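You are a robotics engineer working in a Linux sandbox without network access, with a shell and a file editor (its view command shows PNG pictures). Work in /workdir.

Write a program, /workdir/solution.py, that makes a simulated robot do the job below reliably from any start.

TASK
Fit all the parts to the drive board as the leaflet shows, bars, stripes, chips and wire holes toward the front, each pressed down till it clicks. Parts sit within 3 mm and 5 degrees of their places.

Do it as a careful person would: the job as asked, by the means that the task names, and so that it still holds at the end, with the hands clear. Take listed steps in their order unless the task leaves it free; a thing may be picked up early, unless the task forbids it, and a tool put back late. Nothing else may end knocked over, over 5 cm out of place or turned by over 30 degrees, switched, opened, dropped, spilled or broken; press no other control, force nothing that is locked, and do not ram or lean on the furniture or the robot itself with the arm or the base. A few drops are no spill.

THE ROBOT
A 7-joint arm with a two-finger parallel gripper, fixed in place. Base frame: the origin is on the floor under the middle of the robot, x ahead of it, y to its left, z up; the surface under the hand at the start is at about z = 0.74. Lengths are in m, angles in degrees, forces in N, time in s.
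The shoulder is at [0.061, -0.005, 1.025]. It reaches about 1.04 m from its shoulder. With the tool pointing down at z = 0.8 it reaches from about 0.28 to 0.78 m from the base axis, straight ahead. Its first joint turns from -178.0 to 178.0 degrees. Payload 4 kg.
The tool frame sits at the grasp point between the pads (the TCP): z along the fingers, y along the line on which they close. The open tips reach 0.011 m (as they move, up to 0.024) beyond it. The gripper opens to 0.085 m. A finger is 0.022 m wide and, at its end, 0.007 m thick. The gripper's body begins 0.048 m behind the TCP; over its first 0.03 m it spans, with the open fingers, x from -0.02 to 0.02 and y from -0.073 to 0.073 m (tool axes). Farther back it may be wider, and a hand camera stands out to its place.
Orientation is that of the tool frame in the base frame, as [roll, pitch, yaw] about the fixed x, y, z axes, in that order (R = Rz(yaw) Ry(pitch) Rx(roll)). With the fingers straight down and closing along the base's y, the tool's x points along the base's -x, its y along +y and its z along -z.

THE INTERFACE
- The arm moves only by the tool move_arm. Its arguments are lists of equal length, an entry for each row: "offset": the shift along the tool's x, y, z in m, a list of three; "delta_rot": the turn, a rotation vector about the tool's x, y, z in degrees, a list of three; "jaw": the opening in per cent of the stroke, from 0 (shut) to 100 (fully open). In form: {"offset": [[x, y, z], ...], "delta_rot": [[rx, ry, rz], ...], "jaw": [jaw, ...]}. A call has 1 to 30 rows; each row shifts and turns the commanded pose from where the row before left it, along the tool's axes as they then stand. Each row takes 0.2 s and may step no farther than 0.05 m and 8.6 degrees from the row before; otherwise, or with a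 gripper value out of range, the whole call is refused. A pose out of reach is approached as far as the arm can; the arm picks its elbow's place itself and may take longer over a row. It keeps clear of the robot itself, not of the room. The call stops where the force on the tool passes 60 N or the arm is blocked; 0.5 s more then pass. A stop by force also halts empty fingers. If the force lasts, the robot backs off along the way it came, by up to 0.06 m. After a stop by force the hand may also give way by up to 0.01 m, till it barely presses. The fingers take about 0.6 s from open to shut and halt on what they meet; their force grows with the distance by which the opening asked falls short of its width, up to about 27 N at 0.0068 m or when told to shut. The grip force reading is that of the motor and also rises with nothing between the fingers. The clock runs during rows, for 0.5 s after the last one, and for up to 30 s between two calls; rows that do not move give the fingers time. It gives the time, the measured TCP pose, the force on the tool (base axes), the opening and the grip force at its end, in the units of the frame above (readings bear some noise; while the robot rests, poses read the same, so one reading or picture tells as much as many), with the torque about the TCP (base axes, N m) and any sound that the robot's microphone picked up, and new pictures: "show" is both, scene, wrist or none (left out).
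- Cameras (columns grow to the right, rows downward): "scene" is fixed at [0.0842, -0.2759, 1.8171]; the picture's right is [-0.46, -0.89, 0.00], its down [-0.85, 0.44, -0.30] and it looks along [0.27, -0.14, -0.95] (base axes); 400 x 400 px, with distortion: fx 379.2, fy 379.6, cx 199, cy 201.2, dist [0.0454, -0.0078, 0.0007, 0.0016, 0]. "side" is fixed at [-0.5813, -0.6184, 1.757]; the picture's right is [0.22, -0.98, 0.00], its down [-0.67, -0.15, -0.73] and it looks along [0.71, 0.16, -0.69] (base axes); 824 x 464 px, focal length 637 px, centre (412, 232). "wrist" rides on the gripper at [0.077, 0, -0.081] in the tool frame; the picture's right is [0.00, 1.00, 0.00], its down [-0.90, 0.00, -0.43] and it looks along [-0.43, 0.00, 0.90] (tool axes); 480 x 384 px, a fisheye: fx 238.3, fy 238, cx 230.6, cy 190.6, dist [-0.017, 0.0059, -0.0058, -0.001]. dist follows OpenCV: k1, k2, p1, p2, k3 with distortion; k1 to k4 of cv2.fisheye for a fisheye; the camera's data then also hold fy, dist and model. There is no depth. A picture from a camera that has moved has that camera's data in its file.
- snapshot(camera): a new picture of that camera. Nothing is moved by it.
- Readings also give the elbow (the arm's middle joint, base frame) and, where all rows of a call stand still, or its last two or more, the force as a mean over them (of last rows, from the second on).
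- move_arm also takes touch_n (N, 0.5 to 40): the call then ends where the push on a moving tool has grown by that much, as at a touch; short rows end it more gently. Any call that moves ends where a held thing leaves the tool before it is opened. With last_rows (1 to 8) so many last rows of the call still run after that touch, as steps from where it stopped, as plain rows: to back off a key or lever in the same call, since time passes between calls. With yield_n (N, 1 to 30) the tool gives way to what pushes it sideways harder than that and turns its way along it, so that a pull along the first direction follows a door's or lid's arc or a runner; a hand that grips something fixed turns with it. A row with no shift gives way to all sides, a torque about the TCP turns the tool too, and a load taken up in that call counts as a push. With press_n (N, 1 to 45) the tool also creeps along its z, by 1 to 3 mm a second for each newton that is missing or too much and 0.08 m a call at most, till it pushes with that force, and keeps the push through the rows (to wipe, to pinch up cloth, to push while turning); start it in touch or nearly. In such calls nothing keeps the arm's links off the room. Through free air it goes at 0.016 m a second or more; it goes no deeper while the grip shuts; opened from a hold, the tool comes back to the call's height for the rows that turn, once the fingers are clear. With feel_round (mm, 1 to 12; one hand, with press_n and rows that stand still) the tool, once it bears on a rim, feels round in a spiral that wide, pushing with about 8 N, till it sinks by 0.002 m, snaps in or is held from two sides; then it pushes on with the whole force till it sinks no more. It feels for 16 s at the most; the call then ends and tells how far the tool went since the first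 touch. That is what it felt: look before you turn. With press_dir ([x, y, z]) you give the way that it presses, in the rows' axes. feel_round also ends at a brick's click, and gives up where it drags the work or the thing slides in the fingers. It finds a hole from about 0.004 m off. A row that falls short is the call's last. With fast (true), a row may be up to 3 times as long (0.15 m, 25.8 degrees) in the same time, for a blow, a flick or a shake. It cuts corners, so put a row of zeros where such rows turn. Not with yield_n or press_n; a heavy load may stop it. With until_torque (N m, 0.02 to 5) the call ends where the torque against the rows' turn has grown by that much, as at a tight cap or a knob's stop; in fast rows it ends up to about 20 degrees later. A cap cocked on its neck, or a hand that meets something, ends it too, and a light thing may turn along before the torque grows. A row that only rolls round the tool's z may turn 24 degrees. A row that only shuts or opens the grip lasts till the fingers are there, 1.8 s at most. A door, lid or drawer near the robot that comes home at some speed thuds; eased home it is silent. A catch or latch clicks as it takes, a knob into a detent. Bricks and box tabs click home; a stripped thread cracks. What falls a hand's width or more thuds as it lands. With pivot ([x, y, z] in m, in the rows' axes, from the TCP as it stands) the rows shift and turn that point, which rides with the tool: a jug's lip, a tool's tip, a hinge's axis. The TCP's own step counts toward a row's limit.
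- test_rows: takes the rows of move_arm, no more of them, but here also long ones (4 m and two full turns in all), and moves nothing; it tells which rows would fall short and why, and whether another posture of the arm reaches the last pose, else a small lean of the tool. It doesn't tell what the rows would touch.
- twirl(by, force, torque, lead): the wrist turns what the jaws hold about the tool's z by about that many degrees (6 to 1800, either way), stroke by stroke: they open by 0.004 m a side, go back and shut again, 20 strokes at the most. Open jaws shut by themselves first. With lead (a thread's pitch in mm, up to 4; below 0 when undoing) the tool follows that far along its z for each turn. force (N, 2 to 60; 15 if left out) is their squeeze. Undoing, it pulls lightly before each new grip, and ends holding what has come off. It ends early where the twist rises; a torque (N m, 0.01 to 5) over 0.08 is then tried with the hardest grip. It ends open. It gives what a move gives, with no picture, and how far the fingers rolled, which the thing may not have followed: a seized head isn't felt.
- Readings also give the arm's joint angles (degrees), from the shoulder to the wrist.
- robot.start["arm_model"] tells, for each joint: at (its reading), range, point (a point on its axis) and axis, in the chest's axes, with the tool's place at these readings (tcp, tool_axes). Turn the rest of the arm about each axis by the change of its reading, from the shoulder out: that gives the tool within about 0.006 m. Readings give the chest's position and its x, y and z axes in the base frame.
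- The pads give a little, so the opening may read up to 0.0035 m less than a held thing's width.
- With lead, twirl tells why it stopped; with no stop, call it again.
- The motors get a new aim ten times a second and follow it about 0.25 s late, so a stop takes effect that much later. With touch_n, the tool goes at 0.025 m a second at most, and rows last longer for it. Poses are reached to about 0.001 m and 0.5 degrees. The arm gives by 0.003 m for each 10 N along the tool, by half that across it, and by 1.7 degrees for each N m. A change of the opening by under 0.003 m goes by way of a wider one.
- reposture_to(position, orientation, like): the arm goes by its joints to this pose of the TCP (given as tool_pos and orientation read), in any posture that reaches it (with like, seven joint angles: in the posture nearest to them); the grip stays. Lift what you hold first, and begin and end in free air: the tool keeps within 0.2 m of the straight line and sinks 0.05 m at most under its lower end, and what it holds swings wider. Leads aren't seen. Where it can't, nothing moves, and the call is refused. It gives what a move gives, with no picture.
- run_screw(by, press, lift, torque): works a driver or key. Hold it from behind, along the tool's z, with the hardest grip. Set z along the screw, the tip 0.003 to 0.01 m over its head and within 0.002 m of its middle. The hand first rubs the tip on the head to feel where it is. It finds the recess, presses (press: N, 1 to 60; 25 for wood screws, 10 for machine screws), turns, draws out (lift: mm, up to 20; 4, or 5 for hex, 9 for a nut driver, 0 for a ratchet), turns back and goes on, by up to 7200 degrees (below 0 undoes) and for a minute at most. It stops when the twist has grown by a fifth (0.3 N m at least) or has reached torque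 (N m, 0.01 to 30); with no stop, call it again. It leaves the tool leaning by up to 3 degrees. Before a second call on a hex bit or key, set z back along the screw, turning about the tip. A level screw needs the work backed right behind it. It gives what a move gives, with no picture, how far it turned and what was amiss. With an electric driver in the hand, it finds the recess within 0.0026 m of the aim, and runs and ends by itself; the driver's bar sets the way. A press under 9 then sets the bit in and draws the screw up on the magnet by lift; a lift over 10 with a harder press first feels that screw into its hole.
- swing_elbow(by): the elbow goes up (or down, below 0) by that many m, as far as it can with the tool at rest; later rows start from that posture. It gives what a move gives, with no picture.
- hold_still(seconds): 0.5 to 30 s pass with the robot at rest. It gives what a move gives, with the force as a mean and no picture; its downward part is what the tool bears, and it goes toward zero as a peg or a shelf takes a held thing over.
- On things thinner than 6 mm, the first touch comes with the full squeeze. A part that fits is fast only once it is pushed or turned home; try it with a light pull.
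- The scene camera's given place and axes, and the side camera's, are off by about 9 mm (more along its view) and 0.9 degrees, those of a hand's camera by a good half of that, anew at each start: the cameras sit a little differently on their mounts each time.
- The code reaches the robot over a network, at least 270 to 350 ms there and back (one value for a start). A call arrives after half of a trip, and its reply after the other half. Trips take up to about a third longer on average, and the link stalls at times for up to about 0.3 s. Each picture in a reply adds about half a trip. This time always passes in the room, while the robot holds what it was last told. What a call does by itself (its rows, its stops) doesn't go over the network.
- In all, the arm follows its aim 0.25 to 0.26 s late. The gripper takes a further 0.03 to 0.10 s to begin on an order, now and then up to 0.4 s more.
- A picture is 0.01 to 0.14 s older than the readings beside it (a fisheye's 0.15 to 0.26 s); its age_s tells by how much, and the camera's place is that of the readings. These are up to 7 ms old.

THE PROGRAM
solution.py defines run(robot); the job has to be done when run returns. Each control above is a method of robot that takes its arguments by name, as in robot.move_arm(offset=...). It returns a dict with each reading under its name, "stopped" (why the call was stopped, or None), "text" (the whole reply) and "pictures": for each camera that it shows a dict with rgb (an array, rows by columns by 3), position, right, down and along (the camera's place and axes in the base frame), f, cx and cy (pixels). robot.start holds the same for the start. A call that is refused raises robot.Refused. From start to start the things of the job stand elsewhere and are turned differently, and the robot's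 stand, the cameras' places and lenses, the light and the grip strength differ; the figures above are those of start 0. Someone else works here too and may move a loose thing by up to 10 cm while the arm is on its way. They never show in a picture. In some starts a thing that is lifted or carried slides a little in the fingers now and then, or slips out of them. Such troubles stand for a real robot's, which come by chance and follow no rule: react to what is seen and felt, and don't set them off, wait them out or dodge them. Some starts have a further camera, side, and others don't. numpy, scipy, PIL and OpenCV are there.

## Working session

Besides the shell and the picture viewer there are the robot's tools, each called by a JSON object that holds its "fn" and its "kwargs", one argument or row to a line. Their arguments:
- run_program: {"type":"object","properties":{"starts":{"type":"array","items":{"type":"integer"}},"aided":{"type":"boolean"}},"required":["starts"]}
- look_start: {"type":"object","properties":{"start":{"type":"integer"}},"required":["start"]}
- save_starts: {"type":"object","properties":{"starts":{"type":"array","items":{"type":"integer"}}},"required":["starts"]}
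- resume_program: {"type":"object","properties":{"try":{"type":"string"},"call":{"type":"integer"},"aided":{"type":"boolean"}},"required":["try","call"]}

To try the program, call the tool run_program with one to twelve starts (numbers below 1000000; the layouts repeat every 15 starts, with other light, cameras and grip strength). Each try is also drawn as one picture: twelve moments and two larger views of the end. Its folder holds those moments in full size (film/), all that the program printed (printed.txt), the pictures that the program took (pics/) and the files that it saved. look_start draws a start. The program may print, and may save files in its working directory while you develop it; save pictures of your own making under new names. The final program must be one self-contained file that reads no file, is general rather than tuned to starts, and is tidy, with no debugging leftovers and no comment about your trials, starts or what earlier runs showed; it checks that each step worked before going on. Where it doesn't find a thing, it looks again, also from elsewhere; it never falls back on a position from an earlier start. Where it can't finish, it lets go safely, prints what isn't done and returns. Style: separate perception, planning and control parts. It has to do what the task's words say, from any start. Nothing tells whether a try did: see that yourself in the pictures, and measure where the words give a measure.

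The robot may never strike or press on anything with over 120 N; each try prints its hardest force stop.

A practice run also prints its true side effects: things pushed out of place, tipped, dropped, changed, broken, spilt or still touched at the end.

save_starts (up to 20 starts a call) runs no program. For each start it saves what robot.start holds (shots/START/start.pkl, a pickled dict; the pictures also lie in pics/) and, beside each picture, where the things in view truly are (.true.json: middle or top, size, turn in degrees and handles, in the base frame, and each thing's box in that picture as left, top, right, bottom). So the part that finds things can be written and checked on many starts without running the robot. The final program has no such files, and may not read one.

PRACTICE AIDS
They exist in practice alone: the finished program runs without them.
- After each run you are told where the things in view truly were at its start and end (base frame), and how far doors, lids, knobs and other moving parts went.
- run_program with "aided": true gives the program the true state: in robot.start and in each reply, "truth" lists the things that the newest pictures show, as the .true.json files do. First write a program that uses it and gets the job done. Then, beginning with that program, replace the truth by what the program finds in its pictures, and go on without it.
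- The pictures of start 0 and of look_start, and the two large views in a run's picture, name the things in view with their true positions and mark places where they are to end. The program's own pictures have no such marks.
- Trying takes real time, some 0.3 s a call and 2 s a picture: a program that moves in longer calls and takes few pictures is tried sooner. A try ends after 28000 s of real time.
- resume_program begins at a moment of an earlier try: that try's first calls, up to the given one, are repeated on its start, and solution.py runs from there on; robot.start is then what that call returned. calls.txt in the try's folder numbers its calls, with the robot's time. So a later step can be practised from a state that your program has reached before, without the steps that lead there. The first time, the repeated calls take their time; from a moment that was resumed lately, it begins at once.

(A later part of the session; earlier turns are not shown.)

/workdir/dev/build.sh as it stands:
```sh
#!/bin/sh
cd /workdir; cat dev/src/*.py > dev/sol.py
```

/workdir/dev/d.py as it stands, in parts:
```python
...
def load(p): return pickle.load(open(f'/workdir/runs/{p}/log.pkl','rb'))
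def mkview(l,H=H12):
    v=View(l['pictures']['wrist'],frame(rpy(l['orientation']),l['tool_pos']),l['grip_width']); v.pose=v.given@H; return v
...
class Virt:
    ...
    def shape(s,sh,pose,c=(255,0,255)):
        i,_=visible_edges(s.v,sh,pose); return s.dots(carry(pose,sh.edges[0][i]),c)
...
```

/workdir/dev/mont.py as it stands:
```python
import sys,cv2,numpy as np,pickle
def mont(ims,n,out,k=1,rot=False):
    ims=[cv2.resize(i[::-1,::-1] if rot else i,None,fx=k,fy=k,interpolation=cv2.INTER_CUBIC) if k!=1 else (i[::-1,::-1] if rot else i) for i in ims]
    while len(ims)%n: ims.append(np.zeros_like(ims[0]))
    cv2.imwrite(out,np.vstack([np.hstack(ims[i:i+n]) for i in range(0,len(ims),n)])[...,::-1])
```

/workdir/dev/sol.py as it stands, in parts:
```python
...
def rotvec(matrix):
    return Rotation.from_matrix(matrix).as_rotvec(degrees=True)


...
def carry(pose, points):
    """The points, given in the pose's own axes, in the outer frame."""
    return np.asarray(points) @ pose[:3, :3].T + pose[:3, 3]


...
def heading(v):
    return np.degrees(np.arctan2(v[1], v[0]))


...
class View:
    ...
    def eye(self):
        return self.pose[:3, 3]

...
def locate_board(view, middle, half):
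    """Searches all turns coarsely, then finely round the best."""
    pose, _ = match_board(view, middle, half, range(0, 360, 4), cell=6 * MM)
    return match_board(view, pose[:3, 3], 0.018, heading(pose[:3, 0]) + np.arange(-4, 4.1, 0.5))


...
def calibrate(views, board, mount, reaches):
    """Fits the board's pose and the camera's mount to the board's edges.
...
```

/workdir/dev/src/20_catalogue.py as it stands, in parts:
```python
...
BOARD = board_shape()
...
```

{"fn": "run_program", "kwargs": {
  "starts": [0,1,2,3,4,5,6,7]
}}

```text
start 0: the program ran to its end; ended at 68 s after 46 calls; force stops 0; side effects: none; picture: runs/009_start0/film.png
truly, at the start (base frame, m): film capacitor middle [0.183, -0.572, 0.766], turned -72.0 degrees; film capacitor middle [0.365, -0.319, 0.747], turned -63.0 degrees; red fuse middle [0.03, -0.562, 0.744], turned -8.0 degrees; blue fuse middle [0.465, -0.193, 0.744], turned 56.0 degrees; orange fuse middle [0.285, -0.762, 0.744], turned 136.0 degrees; three-way connector middle [0.372, -0.748, 0.752], turned -157.0 degrees; two-way connector middle [0.077, -0.417, 0.752], turned -108.0 degrees; four-way connector middle [0.351, -0.381, 0.76], turned -135.0 degrees; cube relay middle [0.713, -0.093, 0.756], turned 113.0 degrees; cube relay middle [0.268, -0.54, 0.751], turned -34.0 degrees; cube relay middle [0.786, -0.26, 0.756], turned 73.0 degrees; red card middle [0.283, -0.623, 0.774], turned -135.0 degrees; purple card middle [0.638, -0.243, 0.774], turned -135.0 degrees; ring inductor middle [0.321, -0.373, 0.759], turned 50.0 degrees; power module middle [0.718, -0.159, 0.753], turned -44.0 degrees; round capacitor middle [0.552, -0.104, 0.764], turned 15.0 degrees
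truly, at the end (base frame, m): film capacitor middle [0.183, -0.572, 0.766], turned -72.0 degrees; film capacitor middle [0.365, -0.319, 0.747], turned -63.0 degrees; red fuse middle [0.03, -0.562, 0.744], turned -8.0 degrees; blue fuse middle [0.465, -0.193, 0.744], turned 56.0 degrees; orange fuse middle [0.285, -0.762, 0.744], turned 136.0 degrees; three-way connector middle [0.372, -0.748, 0.752], turned -157.0 degrees; two-way connector middle [0.077, -0.417, 0.752], turned -108.0 degrees; four-way connector middle [0.351, -0.381, 0.76], turned -135.0 degrees; cube relay middle [0.713, -0.093, 0.756], turned 113.0 degrees; cube relay middle [0.268, -0.54, 0.751], turned -34.0 degrees; cube relay middle [0.786, -0.26, 0.756], turned 73.0 degrees; red card middle [0.283, -0.623, 0.774], turned -135.0 degrees; purple card middle [0.638, -0.243, 0.774], turned -135.0 degrees; ring inductor middle [0.321, -0.373, 0.759], turned 50.0 degrees; power module middle [0.718, -0.159, 0.753], turned -44.0 degrees; round capacitor middle [0.552, -0.104, 0.764], turned 15.0 degrees
r 5.6 5 0.8  | r 5.2 27 0.5  | r 3.7 3 1.9  | r 4.1 26 1.1  | r 3.8 32 1.7  | 
board [ 422.3 -439.3  740. ] -136.47980253330223 [-1.1  0.   7.1] [ 32.4 -25.2 113.3] 0.717921055507334
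r 5.1 9 2.9  | r 2.7 5 4.2  | r 2.7 1 0.4  | r 2.6 11 0.7  | r 2.7 15 1.2  | r 2.7 2 3.0  | r 2.7 9 1.5  | r 2.4 6 2.5  | r 2.4 3 1.5  | r 2.4 0 3.9  |

start 1: the program ran to its end; ended at 71 s after 46 calls; force stops 0; side effects: none; picture: runs/009_start1/film.png
truly, at the start (base frame, m): film capacitor middle [0.181, -0.505, 0.747], turned -85.0 degrees; film capacitor middle [0.486, -0.162, 0.747], turned -25.0 degrees; red fuse middle [0.354, -0.237, 0.744], turned 164.0 degrees; blue fuse middle [0.633, 0.021, 0.744], turned 97.0 degrees; orange fuse middle [0.222, -0.406, 0.744], turned 19.0 degrees; three-way connector middle [0.288, -0.262, 0.752], turned -136.0 degrees; two-way connector middle [0.379, -0.753, 0.752], turned 162.0 degrees; four-way connector middle [0.604, -0.289, 0.756], turned 56.0 degrees; cube relay middle [0.563, -0.253, 0.756], turned 8.0 degrees; cube relay middle [0.542, -0.481, 0.756], turned 53.0 degrees; cube relay middle [0.648, -0.369, 0.756], turned -179.0 degrees; red card middle [0.316, -0.599, 0.774], turned -134.0 degrees; purple card middle [0.674, -0.207, 0.774], turned -135.0 degrees; ring inductor middle [0.85, -0.218, 0.759], turned -45.0 degrees; power module middle [0.471, -0.199, 0.753], turned 138.0 degrees; round capacitor middle [0.724, -0.317, 0.764], turned 122.0 degrees
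truly, at the end (base frame, m): film capacitor middle [0.181, -0.505, 0.747], turned -85.0 degrees; film capacitor middle [0.486, -0.162, 0.747], turned -25.0 degrees; red fuse middle [0.354, -0.237, 0.744], turned 164.0 degrees; blue fuse middle [0.633, 0.021, 0.744], turned 97.0 degrees; orange fuse middle [0.222, -0.406, 0.744], turned 19.0 degrees; three-way connector middle [0.288, -0.262, 0.752], turned -136.0 degrees; two-way connector middle [0.379, -0.753, 0.752], turned 162.0 degrees; four-way connector middle [0.604, -0.289, 0.756], turned 56.0 degrees; cube relay middle [0.563, -0.253, 0.756], turned 8.0 degrees; cube relay middle [0.542, -0.481, 0.756], turned 53.0 degrees; cube relay middle [0.648, -0.369, 0.756], turned -179.0 degrees; red card middle [0.316, -0.599, 0.774], turned -134.0 degrees; purple card middle [0.674, -0.207, 0.774], turned -135.0 degrees; ring inductor middle [0.85, -0.218, 0.759], turned -45.0 degrees; power module middle [0.471, -0.199, 0.753], turned 138.0 degrees; round capacitor middle [0.724, -0.317, 0.764], turned 122.0 degrees
r 6.1 25 2.5  | r 5.2 43 1.6  | r 4.0 25 1.8  | r 4.4 4 0.7  | r 3.9 13 2.1  | 
board [ 459.9 -406.   740. ] -135.2198549481203 [-0.6  2.5  2.5] [111.9  -7.7  41.7] 0.6508748016343481
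r 6.4 12 1.9  | r 2.9 18 2.9  | r 2.8 27 1.6  | r 2.6 1 1.9  | r 2.8 14 1.1  | r 2.8 18 0.3  | r 2.4 13 2.2  | r 2.4 11 1.8  | r 2.4 8 2.6  | r 2.4 8 2.6  |

start 2: the program ran to its end; ended at 71 s after 46 calls; force stops 0; side effects: none; picture: runs/009_start2/film.png
truly, at the start (base frame, m): film capacitor middle [0.357, -0.548, 0.75], turned 145.0 degrees; film capacitor middle [0.467, -0.201, 0.747], turned -101.0 degrees; red fuse middle [0.32, -0.726, 0.744], turned 117.0 degrees; blue fuse middle [0.521, -0.159, 0.744], turned 172.0 degrees; orange fuse middle [0.09, -0.545, 0.744], turned 61.0 degrees; three-way connector middle [0.338, -0.267, 0.752], turned 125.0 degrees; two-way connector middle [0.279, -0.411, 0.752], turned -140.0 degrees; four-way connector middle [0.377, -0.24, 0.752], turned -69.0 degrees; cube relay middle [0.423, -0.26, 0.756], turned 142.0 degrees; cube relay middle [0.318, -0.781, 0.756], turned 45.0 degrees; cube relay middle [0.783, -0.322, 0.751], turned 49.0 degrees; red card middle [0.319, -0.588, 0.774], turned -135.0 degrees; purple card middle [0.681, -0.224, 0.774], turned -133.0 degrees; ring inductor middle [0.728, -0.079, 0.759], turned 146.0 degrees; power module middle [0.592, -0.086, 0.753], turned -96.0 degrees; round capacitor middle [0.537, -0.216, 0.764], turned -43.0 degrees
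truly, at the end (base frame, m): film capacitor middle [0.357, -0.548, 0.75], turned 145.0 degrees; film capacitor middle [0.467, -0.201, 0.747], turned -101.0 degrees; red fuse middle [0.32, -0.726, 0.744], turned 117.0 degrees; blue fuse middle [0.521, -0.159, 0.744], turned 172.0 degrees; orange fuse middle [0.09, -0.545, 0.744], turned 61.0 degrees; three-way connector middle [0.338, -0.267, 0.752], turned 125.0 degrees; two-way connector middle [0.279, -0.411, 0.752], turned -140.0 degrees; four-way connector middle [0.377, -0.24, 0.752], turned -69.0 degrees; cube relay middle [0.423, -0.26, 0.756], turned 142.0 degrees; cube relay middle [0.318, -0.781, 0.756], turned 45.0 degrees; cube relay middle [0.783, -0.322, 0.751], turned 49.0 degrees; red card middle [0.319, -0.588, 0.774], turned -135.0 degrees; purple card middle [0.681, -0.224, 0.774], turned -133.0 degrees; ring inductor middle [0.728, -0.079, 0.759], turned 146.0 degrees; power module middle [0.592, -0.086, 0.753], turned -96.0 degrees; round capacitor middle [0.537, -0.216, 0.764], turned -43.0 degrees
r 6.1 3 1.4  | r 5.3 30 1.8  | r 3.8 1 1.0  | r 4.3 24 0.8  | r 4.1 30 0.8  | 
board [ 459.1 -401.9  740. ] -133.7053673188792 [-0.3  0.5  2.3] [ -42.6   65.  -114.1] 0.7097230247696794
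r 6.5 10 2.8  | r 2.9 5 3.1  | r 2.6 2 2.7  | r 2.7 10 2.8  | r 2.9 15 3.0  | r 2.9 1 1.7  | r 2.5 9 1.2  | r 2.6 6 1.6  | r 2.5 3 1.9  | r 2.4 0 1.1  |

start 3: the program ran to its end; ended at 72 s after 46 calls; force stops 0; side effects: none; picture: runs/009_start3/film.png
truly, at the start (base frame, m): film capacitor middle [0.415, -0.255, 0.747], turned 34.0 degrees; film capacitor middle [0.588, -0.107, 0.747], turned -125.0 degrees; red fuse middle [0.153, -0.513, 0.744], turned 61.0 degrees; blue fuse middle [0.564, -0.003, 0.744], turned -170.0 degrees; orange fuse middle [0.425, -0.495, 0.744], turned -156.0 degrees; three-way connector middle [0.266, -0.697, 0.752], turned 40.0 degrees; two-way connector middle [0.363, -0.282, 0.752], turned -106.0 degrees; four-way connector middle [0.863, -0.303, 0.752], turned 171.0 degrees; cube relay middle [0.51, -0.183, 0.756], turned 36.0 degrees; cube relay middle [0.221, -0.429, 0.756], turned 23.0 degrees; cube relay middle [0.869, -0.087, 0.756], turned 147.0 degrees; red card middle [0.394, -0.542, 0.774], turned -138.0 degrees; purple card middle [0.75, -0.146, 0.774], turned -138.0 degrees; ring inductor middle [0.783, 0.003, 0.759], turned 82.0 degrees; power module middle [0.792, -0.192, 0.763], turned -138.0 degrees; round capacitor middle [0.667, -0.212, 0.764], turned -61.0 degrees
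truly, at the end (base frame, m): film capacitor middle [0.415, -0.255, 0.747], turned 34.0 degrees; film capacitor middle [0.588, -0.107, 0.747], turned -125.0 degrees; red fuse middle [0.153, -0.513, 0.744], turned 61.0 degrees; blue fuse middle [0.564, -0.003, 0.744], turned -170.0 degrees; orange fuse middle [0.425, -0.495, 0.744], turned -156.0 degrees; three-way connector middle [0.266, -0.697, 0.752], turned 40.0 degrees; two-way connector middle [0.363, -0.282, 0.752], turned -106.0 degrees; four-way connector middle [0.863, -0.303, 0.752], turned 171.0 degrees; cube relay middle [0.51, -0.183, 0.756], turned 36.0 degrees; cube relay middle [0.221, -0.429, 0.756], turned 23.0 degrees; cube relay middle [0.869, -0.087, 0.756], turned 147.0 degrees; red card middle [0.394, -0.542, 0.774], turned -138.0 degrees; purple card middle [0.75, -0.146, 0.774], turned -138.0 degrees; ring inductor middle [0.783, 0.003, 0.759], turned 82.0 degrees; power module middle [0.792, -0.192, 0.763], turned -138.0 degrees; round capacitor middle [0.667, -0.212, 0.764], turned -61.0 degrees
r 6.1 11 2.1  | r 5.2 32 0.7  | r 3.8 13 1.2  | r 4.4 9 1.4  | r 3.8 26 1.5  | 
board [ 533.3 -329.4  740. ] -133.75938921278825 [  0.5   1.4 -10.1] [ -16.4  -28.2 -142.1] 0.6571338096193076
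r 6.4 29 2.1  | r 3.0 11 1.0  | r 2.4 20 1.7  | r 2.8 0 2.6  | r 3.0 11 2.1  | r 2.9 11 2.0  | r 3.3 8 0.9  | r 2.5 5 3.5  | r 2.4 1 2.4  | r 2.4 0 3.6  |

start 4: the program ran to its end; ended at 70 s after 46 calls; force stops 0; side effects: none; picture: runs/009_start4/film.png
truly, at the start (base frame, m): film capacitor middle [0.087, -0.621, 0.747], turned -135.0 degrees; film capacitor middle [0.583, -0.452, 0.747], turned -99.0 degrees; red fuse middle [0.444, -0.607, 0.744], turned 119.0 degrees; blue fuse middle [0.823, -0.383, 0.744], turned -179.0 degrees; orange fuse middle [0.141, -0.48, 0.744], turned -111.0 degrees; three-way connector middle [0.336, -0.362, 0.752], turned -135.0 degrees; two-way connector middle [0.535, -0.507, 0.752], turned 58.0 degrees; four-way connector middle [0.31, -0.327, 0.752], turned -42.0 degrees; cube relay middle [0.523, -0.117, 0.756], turned -9.0 degrees; cube relay middle [0.367, -0.731, 0.751], turned 87.0 degrees; cube relay middle [0.738, -0.166, 0.756], turned -142.0 degrees; red card middle [0.283, -0.623, 0.774], turned -135.0 degrees; purple card middle [0.638, -0.243, 0.774], turned -135.0 degrees; ring inductor middle [0.506, -0.181, 0.759], turned -40.0 degrees; power module middle [0.519, -0.277, 0.753], turned -135.0 degrees; round capacitor middle [0.706, -0.351, 0.764], turned 90.0 degrees
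truly, at the end (base frame, m): film capacitor middle [0.087, -0.621, 0.747], turned -135.0 degrees; film capacitor middle [0.583, -0.452, 0.747], turned -99.0 degrees; red fuse middle [0.444, -0.607, 0.744], turned 119.0 degrees; blue fuse middle [0.823, -0.383, 0.744], turned -179.0 degrees; orange fuse middle [0.141, -0.48, 0.744], turned -111.0 degrees; three-way connector middle [0.336, -0.362, 0.752], turned -135.0 degrees; two-way connector middle [0.535, -0.507, 0.752], turned 58.0 degrees; four-way connector middle [0.31, -0.327, 0.752], turned -42.0 degrees; cube relay middle [0.523, -0.117, 0.756], turned -9.0 degrees; cube relay middle [0.367, -0.731, 0.751], turned 87.0 degrees; cube relay middle [0.738, -0.166, 0.756], turned -142.0 degrees; red card middle [0.283, -0.623, 0.774], turned -135.0 degrees; purple card middle [0.638, -0.243, 0.774], turned -135.0 degrees; ring inductor middle [0.506, -0.181, 0.759], turned -40.0 degrees; power module middle [0.519, -0.277, 0.753], turned -135.0 degrees; round capacitor middle [0.706, -0.351, 0.764], turned 90.0 degrees
r 6.0 27 0.5  | r 5.1 46 0.9  | r 3.8 28 1.1  | r 4.1 6 0.4  | r 3.8 11 0.9  | 
board [ 421.6 -433.6  740. ] -133.4881607740046 [-1.5 -0.3 -5. ] [ -51.7   92.8 -124.3] 0.6181022916625729
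r 6.0 14 0.5  | r 2.9 10 1.2  | r 2.9 32 1.4  | r 2.5 5 0.6  | r 2.9 14 1.4  | r 2.8 19 1.3  | r 3.1 15 0.8  | r 2.3 13 1.9  | r 2.3 11 1.5  | r 2.3 11 1.6  |

start 5: the program ran to its end; ended at 69 s after 46 calls; force stops 0; side effects: none; picture: runs/009_start5/film.png
truly, at the start (base frame, m): film capacitor middle [0.336, -0.533, 0.751], turned 88.0 degrees; film capacitor middle [0.5, -0.199, 0.755], turned 31.0 degrees; red fuse middle [0.427, -0.578, 0.747], turned 51.0 degrees; blue fuse middle [0.409, -0.249, 0.744], turned 170.0 degrees; orange fuse middle [0.376, -0.774, 0.744], turned 36.0 degrees; three-way connector middle [0.135, -0.502, 0.752], turned -119.0 degrees; two-way connector middle [0.26, -0.403, 0.752], turned -146.0 degrees; four-way connector middle [0.366, -0.285, 0.752], turned -156.0 degrees; cube relay middle [0.502, -0.153, 0.756], turned -119.0 degrees; cube relay middle [0.504, -0.542, 0.751], turned -152.0 degrees; cube relay middle [0.588, -0.282, 0.751], turned -31.0 degrees; red card middle [0.319, -0.588, 0.774], turned -135.0 degrees; purple card middle [0.674, -0.207, 0.774], turned -135.0 degrees; ring inductor middle [0.462, -0.189, 0.759], turned -150.0 degrees; power module middle [0.576, -0.091, 0.753], turned -151.0 degrees; round capacitor middle [0.71, -0.081, 0.764], turned 137.0 degrees
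truly, at the end (base frame, m): film capacitor middle [0.336, -0.533, 0.751], turned 88.0 degrees; film capacitor middle [0.5, -0.199, 0.755], turned 31.0 degrees; red fuse middle [0.427, -0.578, 0.747], turned 51.0 degrees; blue fuse middle [0.409, -0.249, 0.744], turned 170.0 degrees; orange fuse middle [0.376, -0.774, 0.744], turned 36.0 degrees; three-way connector middle [0.135, -0.502, 0.752], turned -119.0 degrees; two-way connector middle [0.26, -0.403, 0.752], turned -146.0 degrees; four-way connector middle [0.366, -0.285, 0.752], turned -156.0 degrees; cube relay middle [0.502, -0.153, 0.756], turned -119.0 degrees; cube relay middle [0.504, -0.542, 0.751], turned -152.0 degrees; cube relay middle [0.588, -0.282, 0.751], turned -31.0 degrees; red card middle [0.319, -0.588, 0.774], turned -135.0 degrees; purple card middle [0.674, -0.207, 0.774], turned -135.0 degrees; ring inductor middle [0.462, -0.189, 0.759], turned -150.0 degrees; power module middle [0.576, -0.091, 0.753], turned -151.0 degrees; round capacitor middle [0.71, -0.081, 0.764], turned 137.0 degrees
r 6.0 4 1.1  | r 5.3 29 0.9  | r 3.7 1 1.4  | r 4.2 24 0.8  | r 3.8 30 2.0  | 
board [ 459.6 -402.   740. ] -135.67959217348195 [-0.   1.5  9.7] [ 9.1 -2.  12.8] 0.7519673535610456
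r 6.3 12 2.3  | r 2.7 3 3.9  | r 2.5 6 4.0  | r 2.6 12 2.9  | r 2.7 17 4.0  | r 2.7 0 1.8  | r 2.4 11 2.4  | r 2.6 7 3.7  | r 2.4 5 3.1  | r 2.3 1 2.2  |

start 6: the program ran to its end; ended at 69 s after 46 calls; force stops 0; side effects: none; picture: runs/009_start6/film.png
truly, at the start (base frame, m): film capacitor middle [0.42, -0.495, 0.756], turned 107.0 degrees; film capacitor middle [0.683, 0.006, 0.747], turned 99.0 degrees; red fuse middle [0.435, -0.75, 0.744], turned -171.0 degrees; blue fuse middle [0.927, -0.264, 0.744], turned 121.0 degrees; orange fuse middle [0.467, -0.253, 0.751], turned 146.0 degrees; three-way connector middle [0.229, -0.385, 0.752], turned 1.0 degrees; two-way connector middle [0.394, -0.45, 0.752], turned 45.0 degrees; four-way connector middle [0.42, -0.237, 0.752], turned -163.0 degrees; cube relay middle [0.545, -0.11, 0.756], turned -44.0 degrees; cube relay middle [0.399, -0.69, 0.756], turned -145.0 degrees; cube relay middle [0.643, -0.036, 0.756], turned 158.0 degrees; red card middle [0.379, -0.526, 0.774], turned -135.0 degrees; purple card middle [0.739, -0.128, 0.774], turned -135.0 degrees; ring inductor middle [0.624, -0.444, 0.749], turned -88.0 degrees; power module middle [0.844, -0.051, 0.753], turned -4.0 degrees; round capacitor middle [0.723, -0.284, 0.764], turned -60.0 degrees
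truly, at the end (base frame, m): film capacitor middle [0.42, -0.495, 0.756], turned 107.0 degrees; film capacitor middle [0.683, 0.006, 0.747], turned 99.0 degrees; red fuse middle [0.435, -0.75, 0.744], turned -171.0 degrees; blue fuse middle [0.927, -0.264, 0.744], turned 121.0 degrees; orange fuse middle [0.467, -0.253, 0.751], turned 146.0 degrees; three-way connector middle [0.229, -0.385, 0.752], turned 1.0 degrees; two-way connector middle [0.394, -0.45, 0.752], turned 45.0 degrees; four-way connector middle [0.42, -0.237, 0.752], turned -163.0 degrees; cube relay middle [0.545, -0.11, 0.756], turned -44.0 degrees; cube relay middle [0.399, -0.69, 0.756], turned -145.0 degrees; cube relay middle [0.643, -0.036, 0.756], turned 158.0 degrees; red card middle [0.379, -0.526, 0.774], turned -135.0 degrees; purple card middle [0.739, -0.128, 0.774], turned -135.0 degrees; ring inductor middle [0.624, -0.444, 0.749], turned -88.0 degrees; power module middle [0.844, -0.051, 0.753], turned -4.0 degrees; round capacitor middle [0.723, -0.284, 0.764], turned -60.0 degrees
r 6.1 27 0.7  | r 5.1 45 0.8  | r 3.7 26 0.9  | r 4.0 6 1.3  | r 3.7 11 2.6  | 
board [ 530.1 -331.1  740. ] -134.94923221754587 [1.4 0.4 7.9] [  6.1  -2.8 -34.9] 0.8635228753357237
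r 6.3 20 2.9  | r 2.8 15 1.4  | r 2.4 6 0.9  | r 2.9 12 1.9  | r 2.6 23 2.8  | r 2.7 24 2.9  | r 3.0 20 3.6  | r 2.3 17 1.8  | r 2.3 13 3.0  | r 2.2 12 3.5  |

start 7: the program ran to its end; ended at 71 s after 46 calls; force stops 0; side effects: none; picture: runs/009_start7/film.png
truly, at the start (base frame, m): film capacitor middle [0.556, -0.28, 0.747], turned 75.0 degrees; film capacitor middle [0.692, 0.269, 0.747], turned -110.0 degrees; red fuse middle [0.659, 0.027, 0.747], turned 90.0 degrees; blue fuse middle [0.361, 0.53, 0.744], turned 139.0 degrees; orange fuse middle [0.325, -0.141, 0.744], turned -133.0 degrees; three-way connector middle [0.395, 0.071, 0.752], turned -40.0 degrees; two-way connector middle [0.44, 0.181, 0.752], turned 89.0 degrees; four-way connector middle [0.592, 0.587, 0.752], turned 62.0 degrees; cube relay middle [0.444, 0.325, 0.751], turned 138.0 degrees; cube relay middle [0.443, -0.123, 0.756], turned -134.0 degrees; cube relay middle [0.735, 0.389, 0.756], turned 85.0 degrees; red card middle [0.599, -0.084, 0.774], turned -88.0 degrees; purple card middle [0.573, 0.43, 0.774], turned -90.0 degrees; ring inductor middle [0.523, 0.58, 0.759], turned -58.0 degrees; power module middle [0.444, 0.39, 0.753], turned -12.0 degrees; round capacitor middle [0.652, 0.551, 0.764], turned 51.0 degrees
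truly, at the end (base frame, m): film capacitor middle [0.556, -0.28, 0.747], turned 75.0 degrees; film capacitor middle [0.692, 0.269, 0.747], turned -110.0 degrees; red fuse middle [0.659, 0.027, 0.747], turned 90.0 degrees; blue fuse middle [0.361, 0.53, 0.744], turned 139.0 degrees; orange fuse middle [0.325, -0.141, 0.744], turned -133.0 degrees; three-way connector middle [0.395, 0.071, 0.752], turned -40.0 degrees; two-way connector middle [0.44, 0.181, 0.752], turned 89.0 degrees; four-way connector middle [0.592, 0.587, 0.752], turned 62.0 degrees; cube relay middle [0.444, 0.325, 0.751], turned 138.0 degrees; cube relay middle [0.443, -0.123, 0.756], turned -134.0 degrees; cube relay middle [0.735, 0.389, 0.756], turned 85.0 degrees; red card middle [0.599, -0.084, 0.774], turned -88.0 degrees; purple card middle [0.573, 0.43, 0.774], turned -90.0 degrees; ring inductor middle [0.523, 0.58, 0.759], turned -58.0 degrees; power module middle [0.444, 0.39, 0.753], turned -12.0 degrees; round capacitor middle [0.652, 0.551, 0.764], turned 51.0 degrees
r 7.6 17 2.2  | r 5.1 37 0.6  | r 3.7 16 0.9  | r 4.5 7 2.5  | r 3.7 25 1.2  | 
board [559.3 139.5 740. ] -89.75196063259618 [0.1 1.8 1.4] [16.7  9.4 21.8] 0.837655475549377
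r 6.3 44 5.5  | r 2.5 20 3.4  | r 3.0 34 4.7  | r 2.7 6 1.5  | r 3.1 18 3.0  | r 2.7 17 2.5  | r 2.3 13 2.5  | r 2.3 8 3.3  | r 2.2 4 2.1  | r 3.1 1 4.3  |
```

```bash
ls -la --time-style=full-iso /workdir/runs/ | tail -8
```

```text
drwxr-xr-x  4 agent agent 4096 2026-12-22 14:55:29.326265552 +0000 009_start0
drwxr-xr-x  4 agent agent 4096 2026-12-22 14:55:26.398265412 +0000 009_start1
drwxr-xr-x  4 agent agent 4096 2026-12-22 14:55:08.958264578 +0000 009_start2
drwxr-xr-x  4 agent agent 4096 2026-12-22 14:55:05.866264430 +0000 009_start3
drwxr-xr-x  4 agent agent 4096 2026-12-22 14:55:06.690264469 +0000 009_start4
drwxr-xr-x  4 agent agent 4096 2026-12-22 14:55:26.466265415 +0000 009_start5
drwxr-xr-x  4 agent agent 4096 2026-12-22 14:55:07.390264503 +0000 009_start6
drwxr-xr-x  4 agent agent 4096 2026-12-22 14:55:29.582265564 +0000 009_start7
```

{"fn": "run_program", "kwargs": {
  "starts": [8,9,10,11,12,13,14]
}}

```text
start 8: the program ran to its end; ended at 68 s after 46 calls; force stops 0; side effects: none; picture: runs/010_start8/film.png
truly, at the start (base frame, m): film capacitor middle [0.107, -0.659, 0.747], turned -70.0 degrees; film capacitor middle [0.75, -0.296, 0.747], turned -134.0 degrees; red fuse middle [0.266, -0.349, 0.744], turned -40.0 degrees; blue fuse middle [0.915, -0.245, 0.744], turned 170.0 degrees; orange fuse middle [0.419, -0.637, 0.744], turned -19.0 degrees; three-way connector middle [0.102, -0.431, 0.752], turned 97.0 degrees; two-way connector middle [0.55, -0.518, 0.752], turned -145.0 degrees; four-way connector middle [0.609, -0.458, 0.752], turned 114.0 degrees; cube relay middle [0.568, -0.132, 0.756], turned -116.0 degrees; cube relay middle [0.09, -0.607, 0.756], turned -17.0 degrees; cube relay middle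 [0.394, -0.268, 0.756], turned 93.0 degrees; red card middle [0.313, -0.555, 0.774], turned -134.0 degrees; purple card middle [0.674, -0.207, 0.774], turned -135.0 degrees; ring inductor middle [0.622, -0.036, 0.759], turned -133.0 degrees; power module middle [0.687, -0.064, 0.753], turned 29.0 degrees; round capacitor middle [0.496, -0.17, 0.764], turned 108.0 degrees
truly, at the end (base frame, m): film capacitor middle [0.107, -0.659, 0.747], turned -70.0 degrees; film capacitor middle [0.75, -0.296, 0.747], turned -134.0 degrees; red fuse middle [0.266, -0.349, 0.744], turned -40.0 degrees; blue fuse middle [0.915, -0.245, 0.744], turned 170.0 degrees; orange fuse middle [0.419, -0.637, 0.744], turned -19.0 degrees; three-way connector middle [0.102, -0.431, 0.752], turned 97.0 degrees; two-way connector middle [0.55, -0.518, 0.752], turned -145.0 degrees; four-way connector middle [0.609, -0.458, 0.752], turned 114.0 degrees; cube relay middle [0.568, -0.132, 0.756], turned -116.0 degrees; cube relay middle [0.09, -0.607, 0.756], turned -17.0 degrees; cube relay middle [0.394, -0.268, 0.756], turned 93.0 degrees; red card middle [0.313, -0.555, 0.774], turned -134.0 degrees; purple card middle [0.674, -0.207, 0.774], turned -135.0 degrees; ring inductor middle [0.622, -0.036, 0.759], turned -133.0 degrees; power module middle [0.687, -0.064, 0.753], turned 29.0 degrees; round capacitor middle [0.496, -0.17, 0.764], turned 108.0 degrees
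r 5.9 1 2.2  | r 5.1 35 1.1  | r 3.8 2 0.4  | r 4.1 19 2.0  | r 3.8 26 2.3  | 
board [ 458.3 -402.7  740. ] -134.9727401413079 [ 0.4 -2.7  2.4] [-50.1  28.2 -51.3] 0.9013271412725077
r 6.3 13 1.2  | r 2.7 2 1.3  | r 2.6 6 2.1  | r 2.5 16 1.0  | r 2.7 2 1.8  | r 2.7 2 1.7  | r 2.5 2 2.0  | r 2.3 9 1.5  | r 2.5 5 1.6  | r 2.3 4 2.7  |

start 9: the program ran to its end; ended at 70 s after 46 calls; force stops 0; side effects: none; picture: runs/010_start9/film.png
truly, at the start (base frame, m): film capacitor middle [0.466, -0.088, 0.747], turned 37.0 degrees; film capacitor middle [0.474, 0.386, 0.747], turned 10.0 degrees; red fuse middle [0.436, -0.327, 0.744], turned 108.0 degrees; blue fuse middle [0.751, 0.33, 0.744], turned 145.0 degrees; orange fuse middle [0.605, -0.396, 0.744], turned 64.0 degrees; three-way connector middle [0.514, -0.014, 0.76], turned -4.0 degrees; two-way connector middle [0.497, -0.097, 0.749], turned 16.0 degrees; four-way connector middle [0.476, 0.305, 0.752], turned -78.0 degrees; cube relay middle [0.698, 0.477, 0.756], turned 83.0 degrees; cube relay middle [0.614, -0.144, 0.751], turned -173.0 degrees; cube relay middle [0.47, 0.184, 0.756], turned 169.0 degrees; red card middle [0.648, -0.19, 0.774], turned -89.0 degrees; purple card middle [0.623, 0.33, 0.774], turned -90.0 degrees; ring inductor middle [0.53, 0.226, 0.759], turned -25.0 degrees; power module middle [0.771, 0.392, 0.753], turned 63.0 degrees; round capacitor middle [0.589, 0.216, 0.758], turned -28.0 degrees
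truly, at the end (base frame, m): film capacitor middle [0.466, -0.088, 0.747], turned 37.0 degrees; film capacitor middle [0.474, 0.386, 0.747], turned 10.0 degrees; red fuse middle [0.436, -0.327, 0.744], turned 108.0 degrees; blue fuse middle [0.751, 0.33, 0.744], turned 145.0 degrees; orange fuse middle [0.605, -0.396, 0.744], turned 64.0 degrees; three-way connector middle [0.514, -0.014, 0.76], turned -4.0 degrees; two-way connector middle [0.497, -0.097, 0.749], turned 16.0 degrees; four-way connector middle [0.476, 0.305, 0.752], turned -78.0 degrees; cube relay middle [0.698, 0.477, 0.756], turned 83.0 degrees; cube relay middle [0.614, -0.144, 0.751], turned -173.0 degrees; cube relay middle [0.47, 0.184, 0.756], turned 169.0 degrees; red card middle [0.648, -0.19, 0.774], turned -89.0 degrees; purple card middle [0.623, 0.33, 0.774], turned -90.0 degrees; ring inductor middle [0.53, 0.226, 0.759], turned -25.0 degrees; power module middle [0.771, 0.392, 0.753], turned 63.0 degrees; round capacitor middle [0.589, 0.216, 0.758], turned -28.0 degrees
r 6.7 28 0.8  | r 5.2 8 1.2  | r 3.9 8 1.5  | r 4.1 29 0.2  | r 3.9 50 1.5  | 
board [605.5  44.4 740. ] -88.4268084953209 [-0.4 -0.4 -0.1] [ -22.4   73.3 -113.7] 0.6693257772459498
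r 6.4 0 0.9  | r 2.9 18 1.0  | r 2.5 6 0.5  | r 2.6 3 0.8  | r 2.7 7 0.7  | r 2.8 2 2.2  | r 2.3 0 1.4  | r 2.5 3 0.7  | r 2.5 6 1.6  | r 2.5 9 1.2  |

start 10: the program ran to its end; ended at 70 s after 47 calls; force stops 0; side effects: none; picture: runs/010_start10/film.png
truly, at the start (base frame, m): film capacitor middle [0.284, -0.423, 0.75], turned 45.0 degrees; film capacitor middle [0.652, -0.047, 0.747], turned 142.0 degrees; red fuse middle [0.372, -0.569, 0.744], turned 154.0 degrees; blue fuse middle [0.681, 0.025, 0.744], turned -35.0 degrees; orange fuse middle [0.26, -0.319, 0.744], turned 99.0 degrees; three-way connector middle [0.436, -0.61, 0.752], turned -106.0 degrees; two-way connector middle [0.205, -0.472, 0.752], turned 51.0 degrees; four-way connector middle [0.575, -0.099, 0.752], turned -99.0 degrees; cube relay middle [0.58, -0.438, 0.756], turned -157.0 degrees; cube relay middle [0.18, -0.691, 0.756], turned 120.0 degrees; cube relay middle [0.48, -0.158, 0.756], turned -32.0 degrees; red card middle [0.319, -0.588, 0.774], turned -135.0 degrees; purple card middle [0.654, -0.215, 0.774], turned -138.0 degrees; ring inductor middle [0.527, -0.236, 0.768], turned -129.0 degrees; power module middle [0.422, -0.251, 0.753], turned 45.0 degrees; round capacitor middle [0.809, -0.18, 0.764], turned -34.0 degrees
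truly, at the end (base frame, m): film capacitor middle [0.284, -0.423, 0.75], turned 45.0 degrees; film capacitor middle [0.652, -0.047, 0.747], turned 142.0 degrees; red fuse middle [0.372, -0.569, 0.744], turned 154.0 degrees; blue fuse middle [0.681, 0.025, 0.744], turned -35.0 degrees; orange fuse middle [0.26, -0.319, 0.744], turned 99.0 degrees; three-way connector middle [0.436, -0.61, 0.752], turned -106.0 degrees; two-way connector middle [0.205, -0.472, 0.752], turned 51.0 degrees; four-way connector middle [0.575, -0.099, 0.752], turned -99.0 degrees; cube relay middle [0.58, -0.438, 0.756], turned -157.0 degrees; cube relay middle [0.18, -0.691, 0.756], turned 120.0 degrees; cube relay middle [0.48, -0.158, 0.756], turned -32.0 degrees; red card middle [0.319, -0.588, 0.774], turned -135.0 degrees; purple card middle [0.654, -0.215, 0.774], turned -138.0 degrees; ring inductor middle [0.527, -0.236, 0.768], turned -129.0 degrees; power module middle [0.422, -0.251, 0.753], turned 45.0 degrees; round capacitor middle [0.809, -0.18, 0.764], turned -34.0 degrees
r 9.1 27 0.6  | r 5.1 45 1.0  | r 3.7 27 0.6  | r 4.1 7 2.1  | r 3.7 11 0.8  | 
board [ 461.1 -404.3  740. ] -135.20204304334538 [-0.6  1.9  6.2] [ -2.6 -40.   50.9] 0.6310368965199181
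r 6.0 13 3.2  | r 2.9 14 5.5  | r 2.6 32 3.9  | r 2.5 2 1.8  | r 2.7 16 2.3  | r 2.7 19 3.6  | r 2.3 15 2.4  | r 2.2 12 0.9  | r 2.2 10 1.8  | r 2.3 8 3.7  |

start 11: the program ran to its end; ended at 66 s after 46 calls; force stops 0; side effects: none; picture: runs/010_start11/film.png
truly, at the start (base frame, m): film capacitor middle [0.143, -0.722, 0.747], turned -142.0 degrees; film capacitor middle [0.808, -0.277, 0.747], turned 94.0 degrees; red fuse middle [0.284, -0.534, 0.749], turned 48.0 degrees; blue fuse middle [0.753, -0.195, 0.744], turned 148.0 degrees; orange fuse middle [0.379, -0.616, 0.752], turned -155.0 degrees; three-way connector middle [0.423, -0.79, 0.752], turned 25.0 degrees; two-way connector middle [0.042, -0.58, 0.752], turned 54.0 degrees; four-way connector middle [0.378, -0.319, 0.752], turned -129.0 degrees; cube relay middle [0.709, -0.121, 0.756], turned -27.0 degrees; cube relay middle [0.342, -0.727, 0.756], turned -23.0 degrees; cube relay middle [0.311, -0.328, 0.756], turned -49.0 degrees; red card middle [0.283, -0.623, 0.774], turned -135.0 degrees; purple card middle [0.653, -0.251, 0.774], turned -133.0 degrees; ring inductor middle [0.527, -0.507, 0.759], turned 132.0 degrees; power module middle [0.609, -0.091, 0.753], turned -128.0 degrees; round capacitor middle [0.466, -0.214, 0.764], turned 152.0 degrees
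truly, at the end (base frame, m): film capacitor middle [0.143, -0.722, 0.747], turned -142.0 degrees; film capacitor middle [0.808, -0.277, 0.747], turned 94.0 degrees; red fuse middle [0.284, -0.534, 0.749], turned 48.0 degrees; blue fuse middle [0.753, -0.195, 0.744], turned 148.0 degrees; orange fuse middle [0.379, -0.616, 0.752], turned -155.0 degrees; three-way connector middle [0.423, -0.79, 0.752], turned 25.0 degrees; two-way connector middle [0.042, -0.58, 0.752], turned 54.0 degrees; four-way connector middle [0.378, -0.319, 0.752], turned -129.0 degrees; cube relay middle [0.709, -0.121, 0.756], turned -27.0 degrees; cube relay middle [0.342, -0.727, 0.756], turned -23.0 degrees; cube relay middle [0.311, -0.328, 0.756], turned -49.0 degrees; red card middle [0.283, -0.623, 0.774], turned -135.0 degrees; purple card middle [0.653, -0.251, 0.774], turned -133.0 degrees; ring inductor middle [0.527, -0.507, 0.759], turned 132.0 degrees; power module middle [0.609, -0.091, 0.753], turned -128.0 degrees; round capacitor middle [0.466, -0.214, 0.764], turned 152.0 degrees
r 5.5 24 1.1  | r 5.3 43 1.7  | r 3.7 23 0.9  | r 4.3 2 1.8  | r 3.7 16 1.7  | 
board [ 421.8 -434.7  740. ] -136.3538245632192 [ 0.8 -1.5 -0.2] [ -4.3 -77.2  98.4] 0.7730437239456626
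r 4.7 11 2.3  | r 2.8 15 2.0  | r 3.0 24 0.7  | r 2.5 4 2.2  | r 2.7 12 1.0  | r 2.7 17 0.9  | r 2.3 12 1.2  | r 2.3 9 3.0  | r 2.3 7 3.7  | r 2.3 6 1.4  |

start 12: the program ran to its end; ended at 73 s after 46 calls; force stops 0; side effects: none; picture: runs/010_start12/film.png
truly, at the start (base frame, m): film capacitor middle [0.54, -0.359, 0.747], turned -3.0 degrees; film capacitor middle [0.454, 0.498, 0.747], turned 72.0 degrees; red fuse middle [0.443, -0.051, 0.744], turned 90.0 degrees; blue fuse middle [0.379, 0.376, 0.744], turned 82.0 degrees; orange fuse middle [0.397, 0.055, 0.744], turned -63.0 degrees; three-way connector middle [0.683, -0.005, 0.747], turned -82.0 degrees; two-way connector middle [0.689, 0.054, 0.752], turned -131.0 degrees; four-way connector middle [0.385, 0.289, 0.752], turned 143.0 degrees; cube relay middle [0.505, 0.499, 0.756], turned 95.0 degrees; cube relay middle [0.657, -0.348, 0.751], turned 125.0 degrees; cube relay middle [0.582, 0.512, 0.756], turned -116.0 degrees; red card middle [0.605, -0.144, 0.774], turned -90.0 degrees; purple card middle [0.573, 0.38, 0.774], turned -90.0 degrees; ring inductor middle [0.406, 0.121, 0.759], turned 125.0 degrees; power module middle [0.558, 0.273, 0.753], turned 180.0 degrees; round capacitor middle [0.694, 0.516, 0.764], turned -22.0 degrees
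truly, at the end (base frame, m): film capacitor middle [0.54, -0.359, 0.747], turned -3.0 degrees; film capacitor middle [0.454, 0.498, 0.747], turned 72.0 degrees; red fuse middle [0.443, -0.051, 0.744], turned 90.0 degrees; blue fuse middle [0.379, 0.376, 0.744], turned 82.0 degrees; orange fuse middle [0.397, 0.055, 0.744], turned -63.0 degrees; three-way connector middle [0.683, -0.005, 0.747], turned -82.0 degrees; two-way connector middle [0.689, 0.054, 0.752], turned -131.0 degrees; four-way connector middle [0.385, 0.289, 0.752], turned 143.0 degrees; cube relay middle [0.505, 0.499, 0.756], turned 95.0 degrees; cube relay middle [0.657, -0.348, 0.751], turned 125.0 degrees; cube relay middle [0.582, 0.512, 0.756], turned -116.0 degrees; red card middle [0.605, -0.144, 0.774], turned -90.0 degrees; purple card middle [0.573, 0.38, 0.774], turned -90.0 degrees; ring inductor middle [0.406, 0.121, 0.759], turned 125.0 degrees; power module middle [0.558, 0.273, 0.753], turned 180.0 degrees; round capacitor middle [0.694, 0.516, 0.764], turned -22.0 degrees
r 6.8 10 1.6  | r 5.2 35 1.1  | r 3.5 14 1.9  | r 4.6 8 1.6  | r 3.4 28 0.9  | 
board [557.1  89.7 740. ] -89.95144608809181 [-0.4  1.9 -0.4] [38.5 39.  27.6] 0.8748004784685964
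r 6.3 33 1.0  | r 2.9 12 2.6  | r 3.3 28 1.5  | r 2.7 2 1.1  | r 2.9 13 1.0  | r 2.8 15 1.4  | r 2.6 9 1.4  | r 3.1 4 1.3  | r 2.4 1 1.6  | r 2.6 1 2.6  |

start 13: the program ran to its end; ended at 76 s after 46 calls; force stops 0; side effects: none; picture: runs/010_start13/film.png
truly, at the start (base frame, m): film capacitor middle [0.448, -0.275, 0.747], turned 24.0 degrees; film capacitor middle [0.442, 0.29, 0.747], turned -12.0 degrees; red fuse middle [0.396, -0.079, 0.744], turned -108.0 degrees; blue fuse middle [0.379, 0.135, 0.744], turned 60.0 degrees; orange fuse middle [0.379, -0.134, 0.744], turned 176.0 degrees; three-way connector middle [0.71, -0.276, 0.752], turned 90.0 degrees; two-way connector middle [0.339, -0.252, 0.752], turned 114.0 degrees; four-way connector middle [0.667, 0.045, 0.756], turned -4.0 degrees; cube relay middle [0.673, 0.342, 0.756], turned 51.0 degrees; cube relay middle [0.56, -0.24, 0.756], turned 146.0 degrees; cube relay middle [0.409, -0.021, 0.756], turned 28.0 degrees; red card middle [0.591, -0.29, 0.774], turned -90.0 degrees; purple card middle [0.573, 0.23, 0.774], turned -90.0 degrees; ring inductor middle [0.559, 0.121, 0.755], turned 37.0 degrees; power module middle [0.525, 0.341, 0.753], turned -42.0 degrees; round capacitor middle [0.726, 0.252, 0.752], turned 86.0 degrees
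truly, at the end (base frame, m): film capacitor middle [0.448, -0.275, 0.747], turned 24.0 degrees; film capacitor middle [0.442, 0.29, 0.747], turned -12.0 degrees; red fuse middle [0.396, -0.079, 0.744], turned -108.0 degrees; blue fuse middle [0.379, 0.135, 0.744], turned 60.0 degrees; orange fuse middle [0.379, -0.134, 0.744], turned 176.0 degrees; three-way connector middle [0.71, -0.276, 0.752], turned 90.0 degrees; two-way connector middle [0.339, -0.252, 0.752], turned 114.0 degrees; four-way connector middle [0.667, 0.045, 0.756], turned -4.0 degrees; cube relay middle [0.673, 0.342, 0.756], turned 51.0 degrees; cube relay middle [0.56, -0.24, 0.756], turned 146.0 degrees; cube relay middle [0.409, -0.021, 0.756], turned 28.0 degrees; red card middle [0.591, -0.29, 0.774], turned -90.0 degrees; purple card middle [0.573, 0.23, 0.774], turned -90.0 degrees; ring inductor middle [0.559, 0.121, 0.755], turned 37.0 degrees; power module middle [0.525, 0.341, 0.753], turned -42.0 degrees; round capacitor middle [0.726, 0.252, 0.752], turned 86.0 degrees
r 7.1 122 0.6  | r 5.3 147 1.1  | r 3.4 143 1.0  | r 4.6 145 1.3  | r 3.4 151 1.4  | 
board [559.  -60.7 740. ] -90.27290469979201 [-1.6  1.5  8.4] [13.9 -7.8 46.3] 0.8158390252905184
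r 6.0 141 0.7  | r 3.0 121 1.9  | r 3.5 113 1.2  | r 3.4 101 1.4  | r 3.0 129 1.2  | r 2.8 145 0.8  | r 3.2 140 1.4  | r 2.4 142 0.6  | r 2.5 145 0.4  | r 2.4 155 0.7  |

start 14: the program ran to its end; ended at 77 s after 46 calls; force stops 0; side effects: none; picture: runs/010_start14/film.png
truly, at the start (base frame, m): film capacitor middle [0.725, 0.037, 0.747], turned 88.0 degrees; film capacitor middle [0.762, 0.383, 0.747], turned 80.0 degrees; red fuse middle [0.373, -0.059, 0.744], turned -49.0 degrees; blue fuse middle [0.706, 0.29, 0.751], turned 51.0 degrees; orange fuse middle [0.507, 0.024, 0.747], turned -90.0 degrees; three-way connector middle [0.46, 0.063, 0.752], turned 24.0 degrees; two-way connector middle [0.75, -0.01, 0.752], turned 157.0 degrees; four-way connector middle [0.488, 0.232, 0.747], turned 69.0 degrees; cube relay middle [0.482, 0.155, 0.756], turned 53.0 degrees; cube relay middle [0.489, -0.053, 0.751], turned 61.0 degrees; cube relay middle [0.64, 0.54, 0.756], turned 83.0 degrees; red card middle [0.646, -0.067, 0.774], turned -89.0 degrees; purple card middle [0.623, 0.43, 0.774], turned -90.0 degrees; ring inductor middle [0.668, 0.318, 0.755], turned 71.0 degrees; power module middle [0.469, 0.491, 0.753], turned -50.0 degrees; round capacitor middle [0.588, 0.313, 0.764], turned -101.0 degrees
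truly, at the end (base frame, m): film capacitor middle [0.725, 0.037, 0.747], turned 88.0 degrees; film capacitor middle [0.762, 0.383, 0.747], turned 80.0 degrees; red fuse middle [0.373, -0.059, 0.744], turned -49.0 degrees; blue fuse middle [0.706, 0.29, 0.751], turned 51.0 degrees; orange fuse middle [0.507, 0.024, 0.747], turned -90.0 degrees; three-way connector middle [0.46, 0.063, 0.752], turned 24.0 degrees; two-way connector middle [0.75, -0.01, 0.752], turned 157.0 degrees; four-way connector middle [0.488, 0.232, 0.747], turned 69.0 degrees; cube relay middle [0.482, 0.155, 0.756], turned 53.0 degrees; cube relay middle [0.489, -0.053, 0.751], turned 61.0 degrees; cube relay middle [0.64, 0.54, 0.756], turned 83.0 degrees; red card middle [0.646, -0.067, 0.774], turned -89.0 degrees; purple card middle [0.623, 0.43, 0.774], turned -90.0 degrees; ring inductor middle [0.668, 0.318, 0.755], turned 71.0 degrees; power module middle [0.469, 0.491, 0.753], turned -50.0 degrees; round capacitor middle [0.588, 0.313, 0.764], turned -101.0 degrees
r 7.7 25 0.8  | r 5.3 44 0.7  | r 4.0 25 0.6  | r 4.3 3 0.9  | r 3.9 13 2.1  | 
board [607.2 140.4 740. ] -89.84264443888911 [-3.   0.2 -9.6] [ 23.5  31.5 -23.9] 0.8151645597775795
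r 6.2 20 0.5  | r 3.1 31 0.9  | r 2.8 6 2.8  | r 3.6 14 2.8  | r 2.9 23 2.4  | r 3.0 25 2.6  | r 3.2 21 2.6  | r 2.5 17 2.4  | r 2.4 13 1.5  | r 2.5 12 1.7  |
```

```bash
cd /workdir/dev && cat >> d.py <<'EOF'
import glob,json
def survey_log(i): return load(os.path.basename(glob.glob(f'/workdir/runs/009_start{i}')[0] if i<8 else f'010_start{i}'))
def truth(i): return json.load(open(f'/workdir/shots/{i}/pics/000_scene.true.json'))['things']
EOF
cat > t2.py <<'EOF'
from d import *
BS=pickle.load(open('../v/boards.pkl','rb')); ims=[]
for i in (4,3,1):
    L=survey_log(i); V=[mkview(l,np.eye(4)) for l in L[:5]]
    B,l=locate_board(V[0],BS[i][:3,3],0.08); print(B[:3,3],heading(B[:3,0]),l); B,M,s=calibrate(V[:1],B,np.eye(4),(5,3,2))
    for k in range(3):
        B,M,s=calibrate(V,B,M,(6,4,3,2,1.5,1.5)); print(i,B[:3,3]*1000,heading(B[:3,0]),M[:3,3]*1000,rotvec(M[:3,:3]),s)
    ims+=[Virt(V[j],carry(B,(x,0,.03)),0.1,640).shape(BOARD,B).im for j,x in((1,.06),(2,-.06))]
mont(ims,3,'../v/t.png')
EOF
python3 t2.py
```

```text
[ 0.424 -0.432  0.74 ] -135.00000000008902 0.47394612431526184
4 [ 421.606 -433.624  740.   ] -133.48816077400454 [-1.515 -0.254 -4.982] [-0.517  0.928 -1.243] 0.6181022916625728
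4 [ 420.639 -435.143  740.   ] -133.33713981944416 [-0.723 -2.003 -4.482] [-0.522  0.804 -1.424] 0.7536857029376276
4 [ 421.09 -435.63  740.  ] -133.85963064941163 [ 0.1   -2.446 -4.629] [-0.502  0.7   -0.925] 0.7584427815140415
[ 0.534 -0.33   0.74 ] -135.5000000000885 0.4366954565048218
3 [ 533.301 -329.412  740.   ] -133.75938921278822 [  0.496   1.444 -10.089] [-0.164 -0.282 -1.421] 0.6571338096193076
3 [ 531.775 -330.643  740.   ] -133.7714636251916 [ 1.96   1.906 -8.007] [-0.025 -0.224 -1.385] 0.7298028527363609
3 [ 530.274 -330.407  740.   ] -134.56667260951232 [ 3.7    3.285 -7.656] [-0.032 -0.421 -0.653] 0.8314492799944477
[ 0.459 -0.403  0.74 ] -135.00000000008902 0.5891636610031128
1 [ 459.873 -405.993  740.   ] -135.21985494812031 [-0.645  2.53   2.464] [ 1.119 -0.077  0.417] 0.6508748016343481
1 [ 460.071 -404.245  740.   ] -135.80480693539877 [-0.964  4.222  2.531] [ 1.146 -0.088  1.085] 0.6950401408217266
1 [ 458.792 -403.265  740.   ] -135.5730135612627 [-0.872  4.457  3.387] [ 0.874 -0.16   0.745] 0.8175216984256644
```

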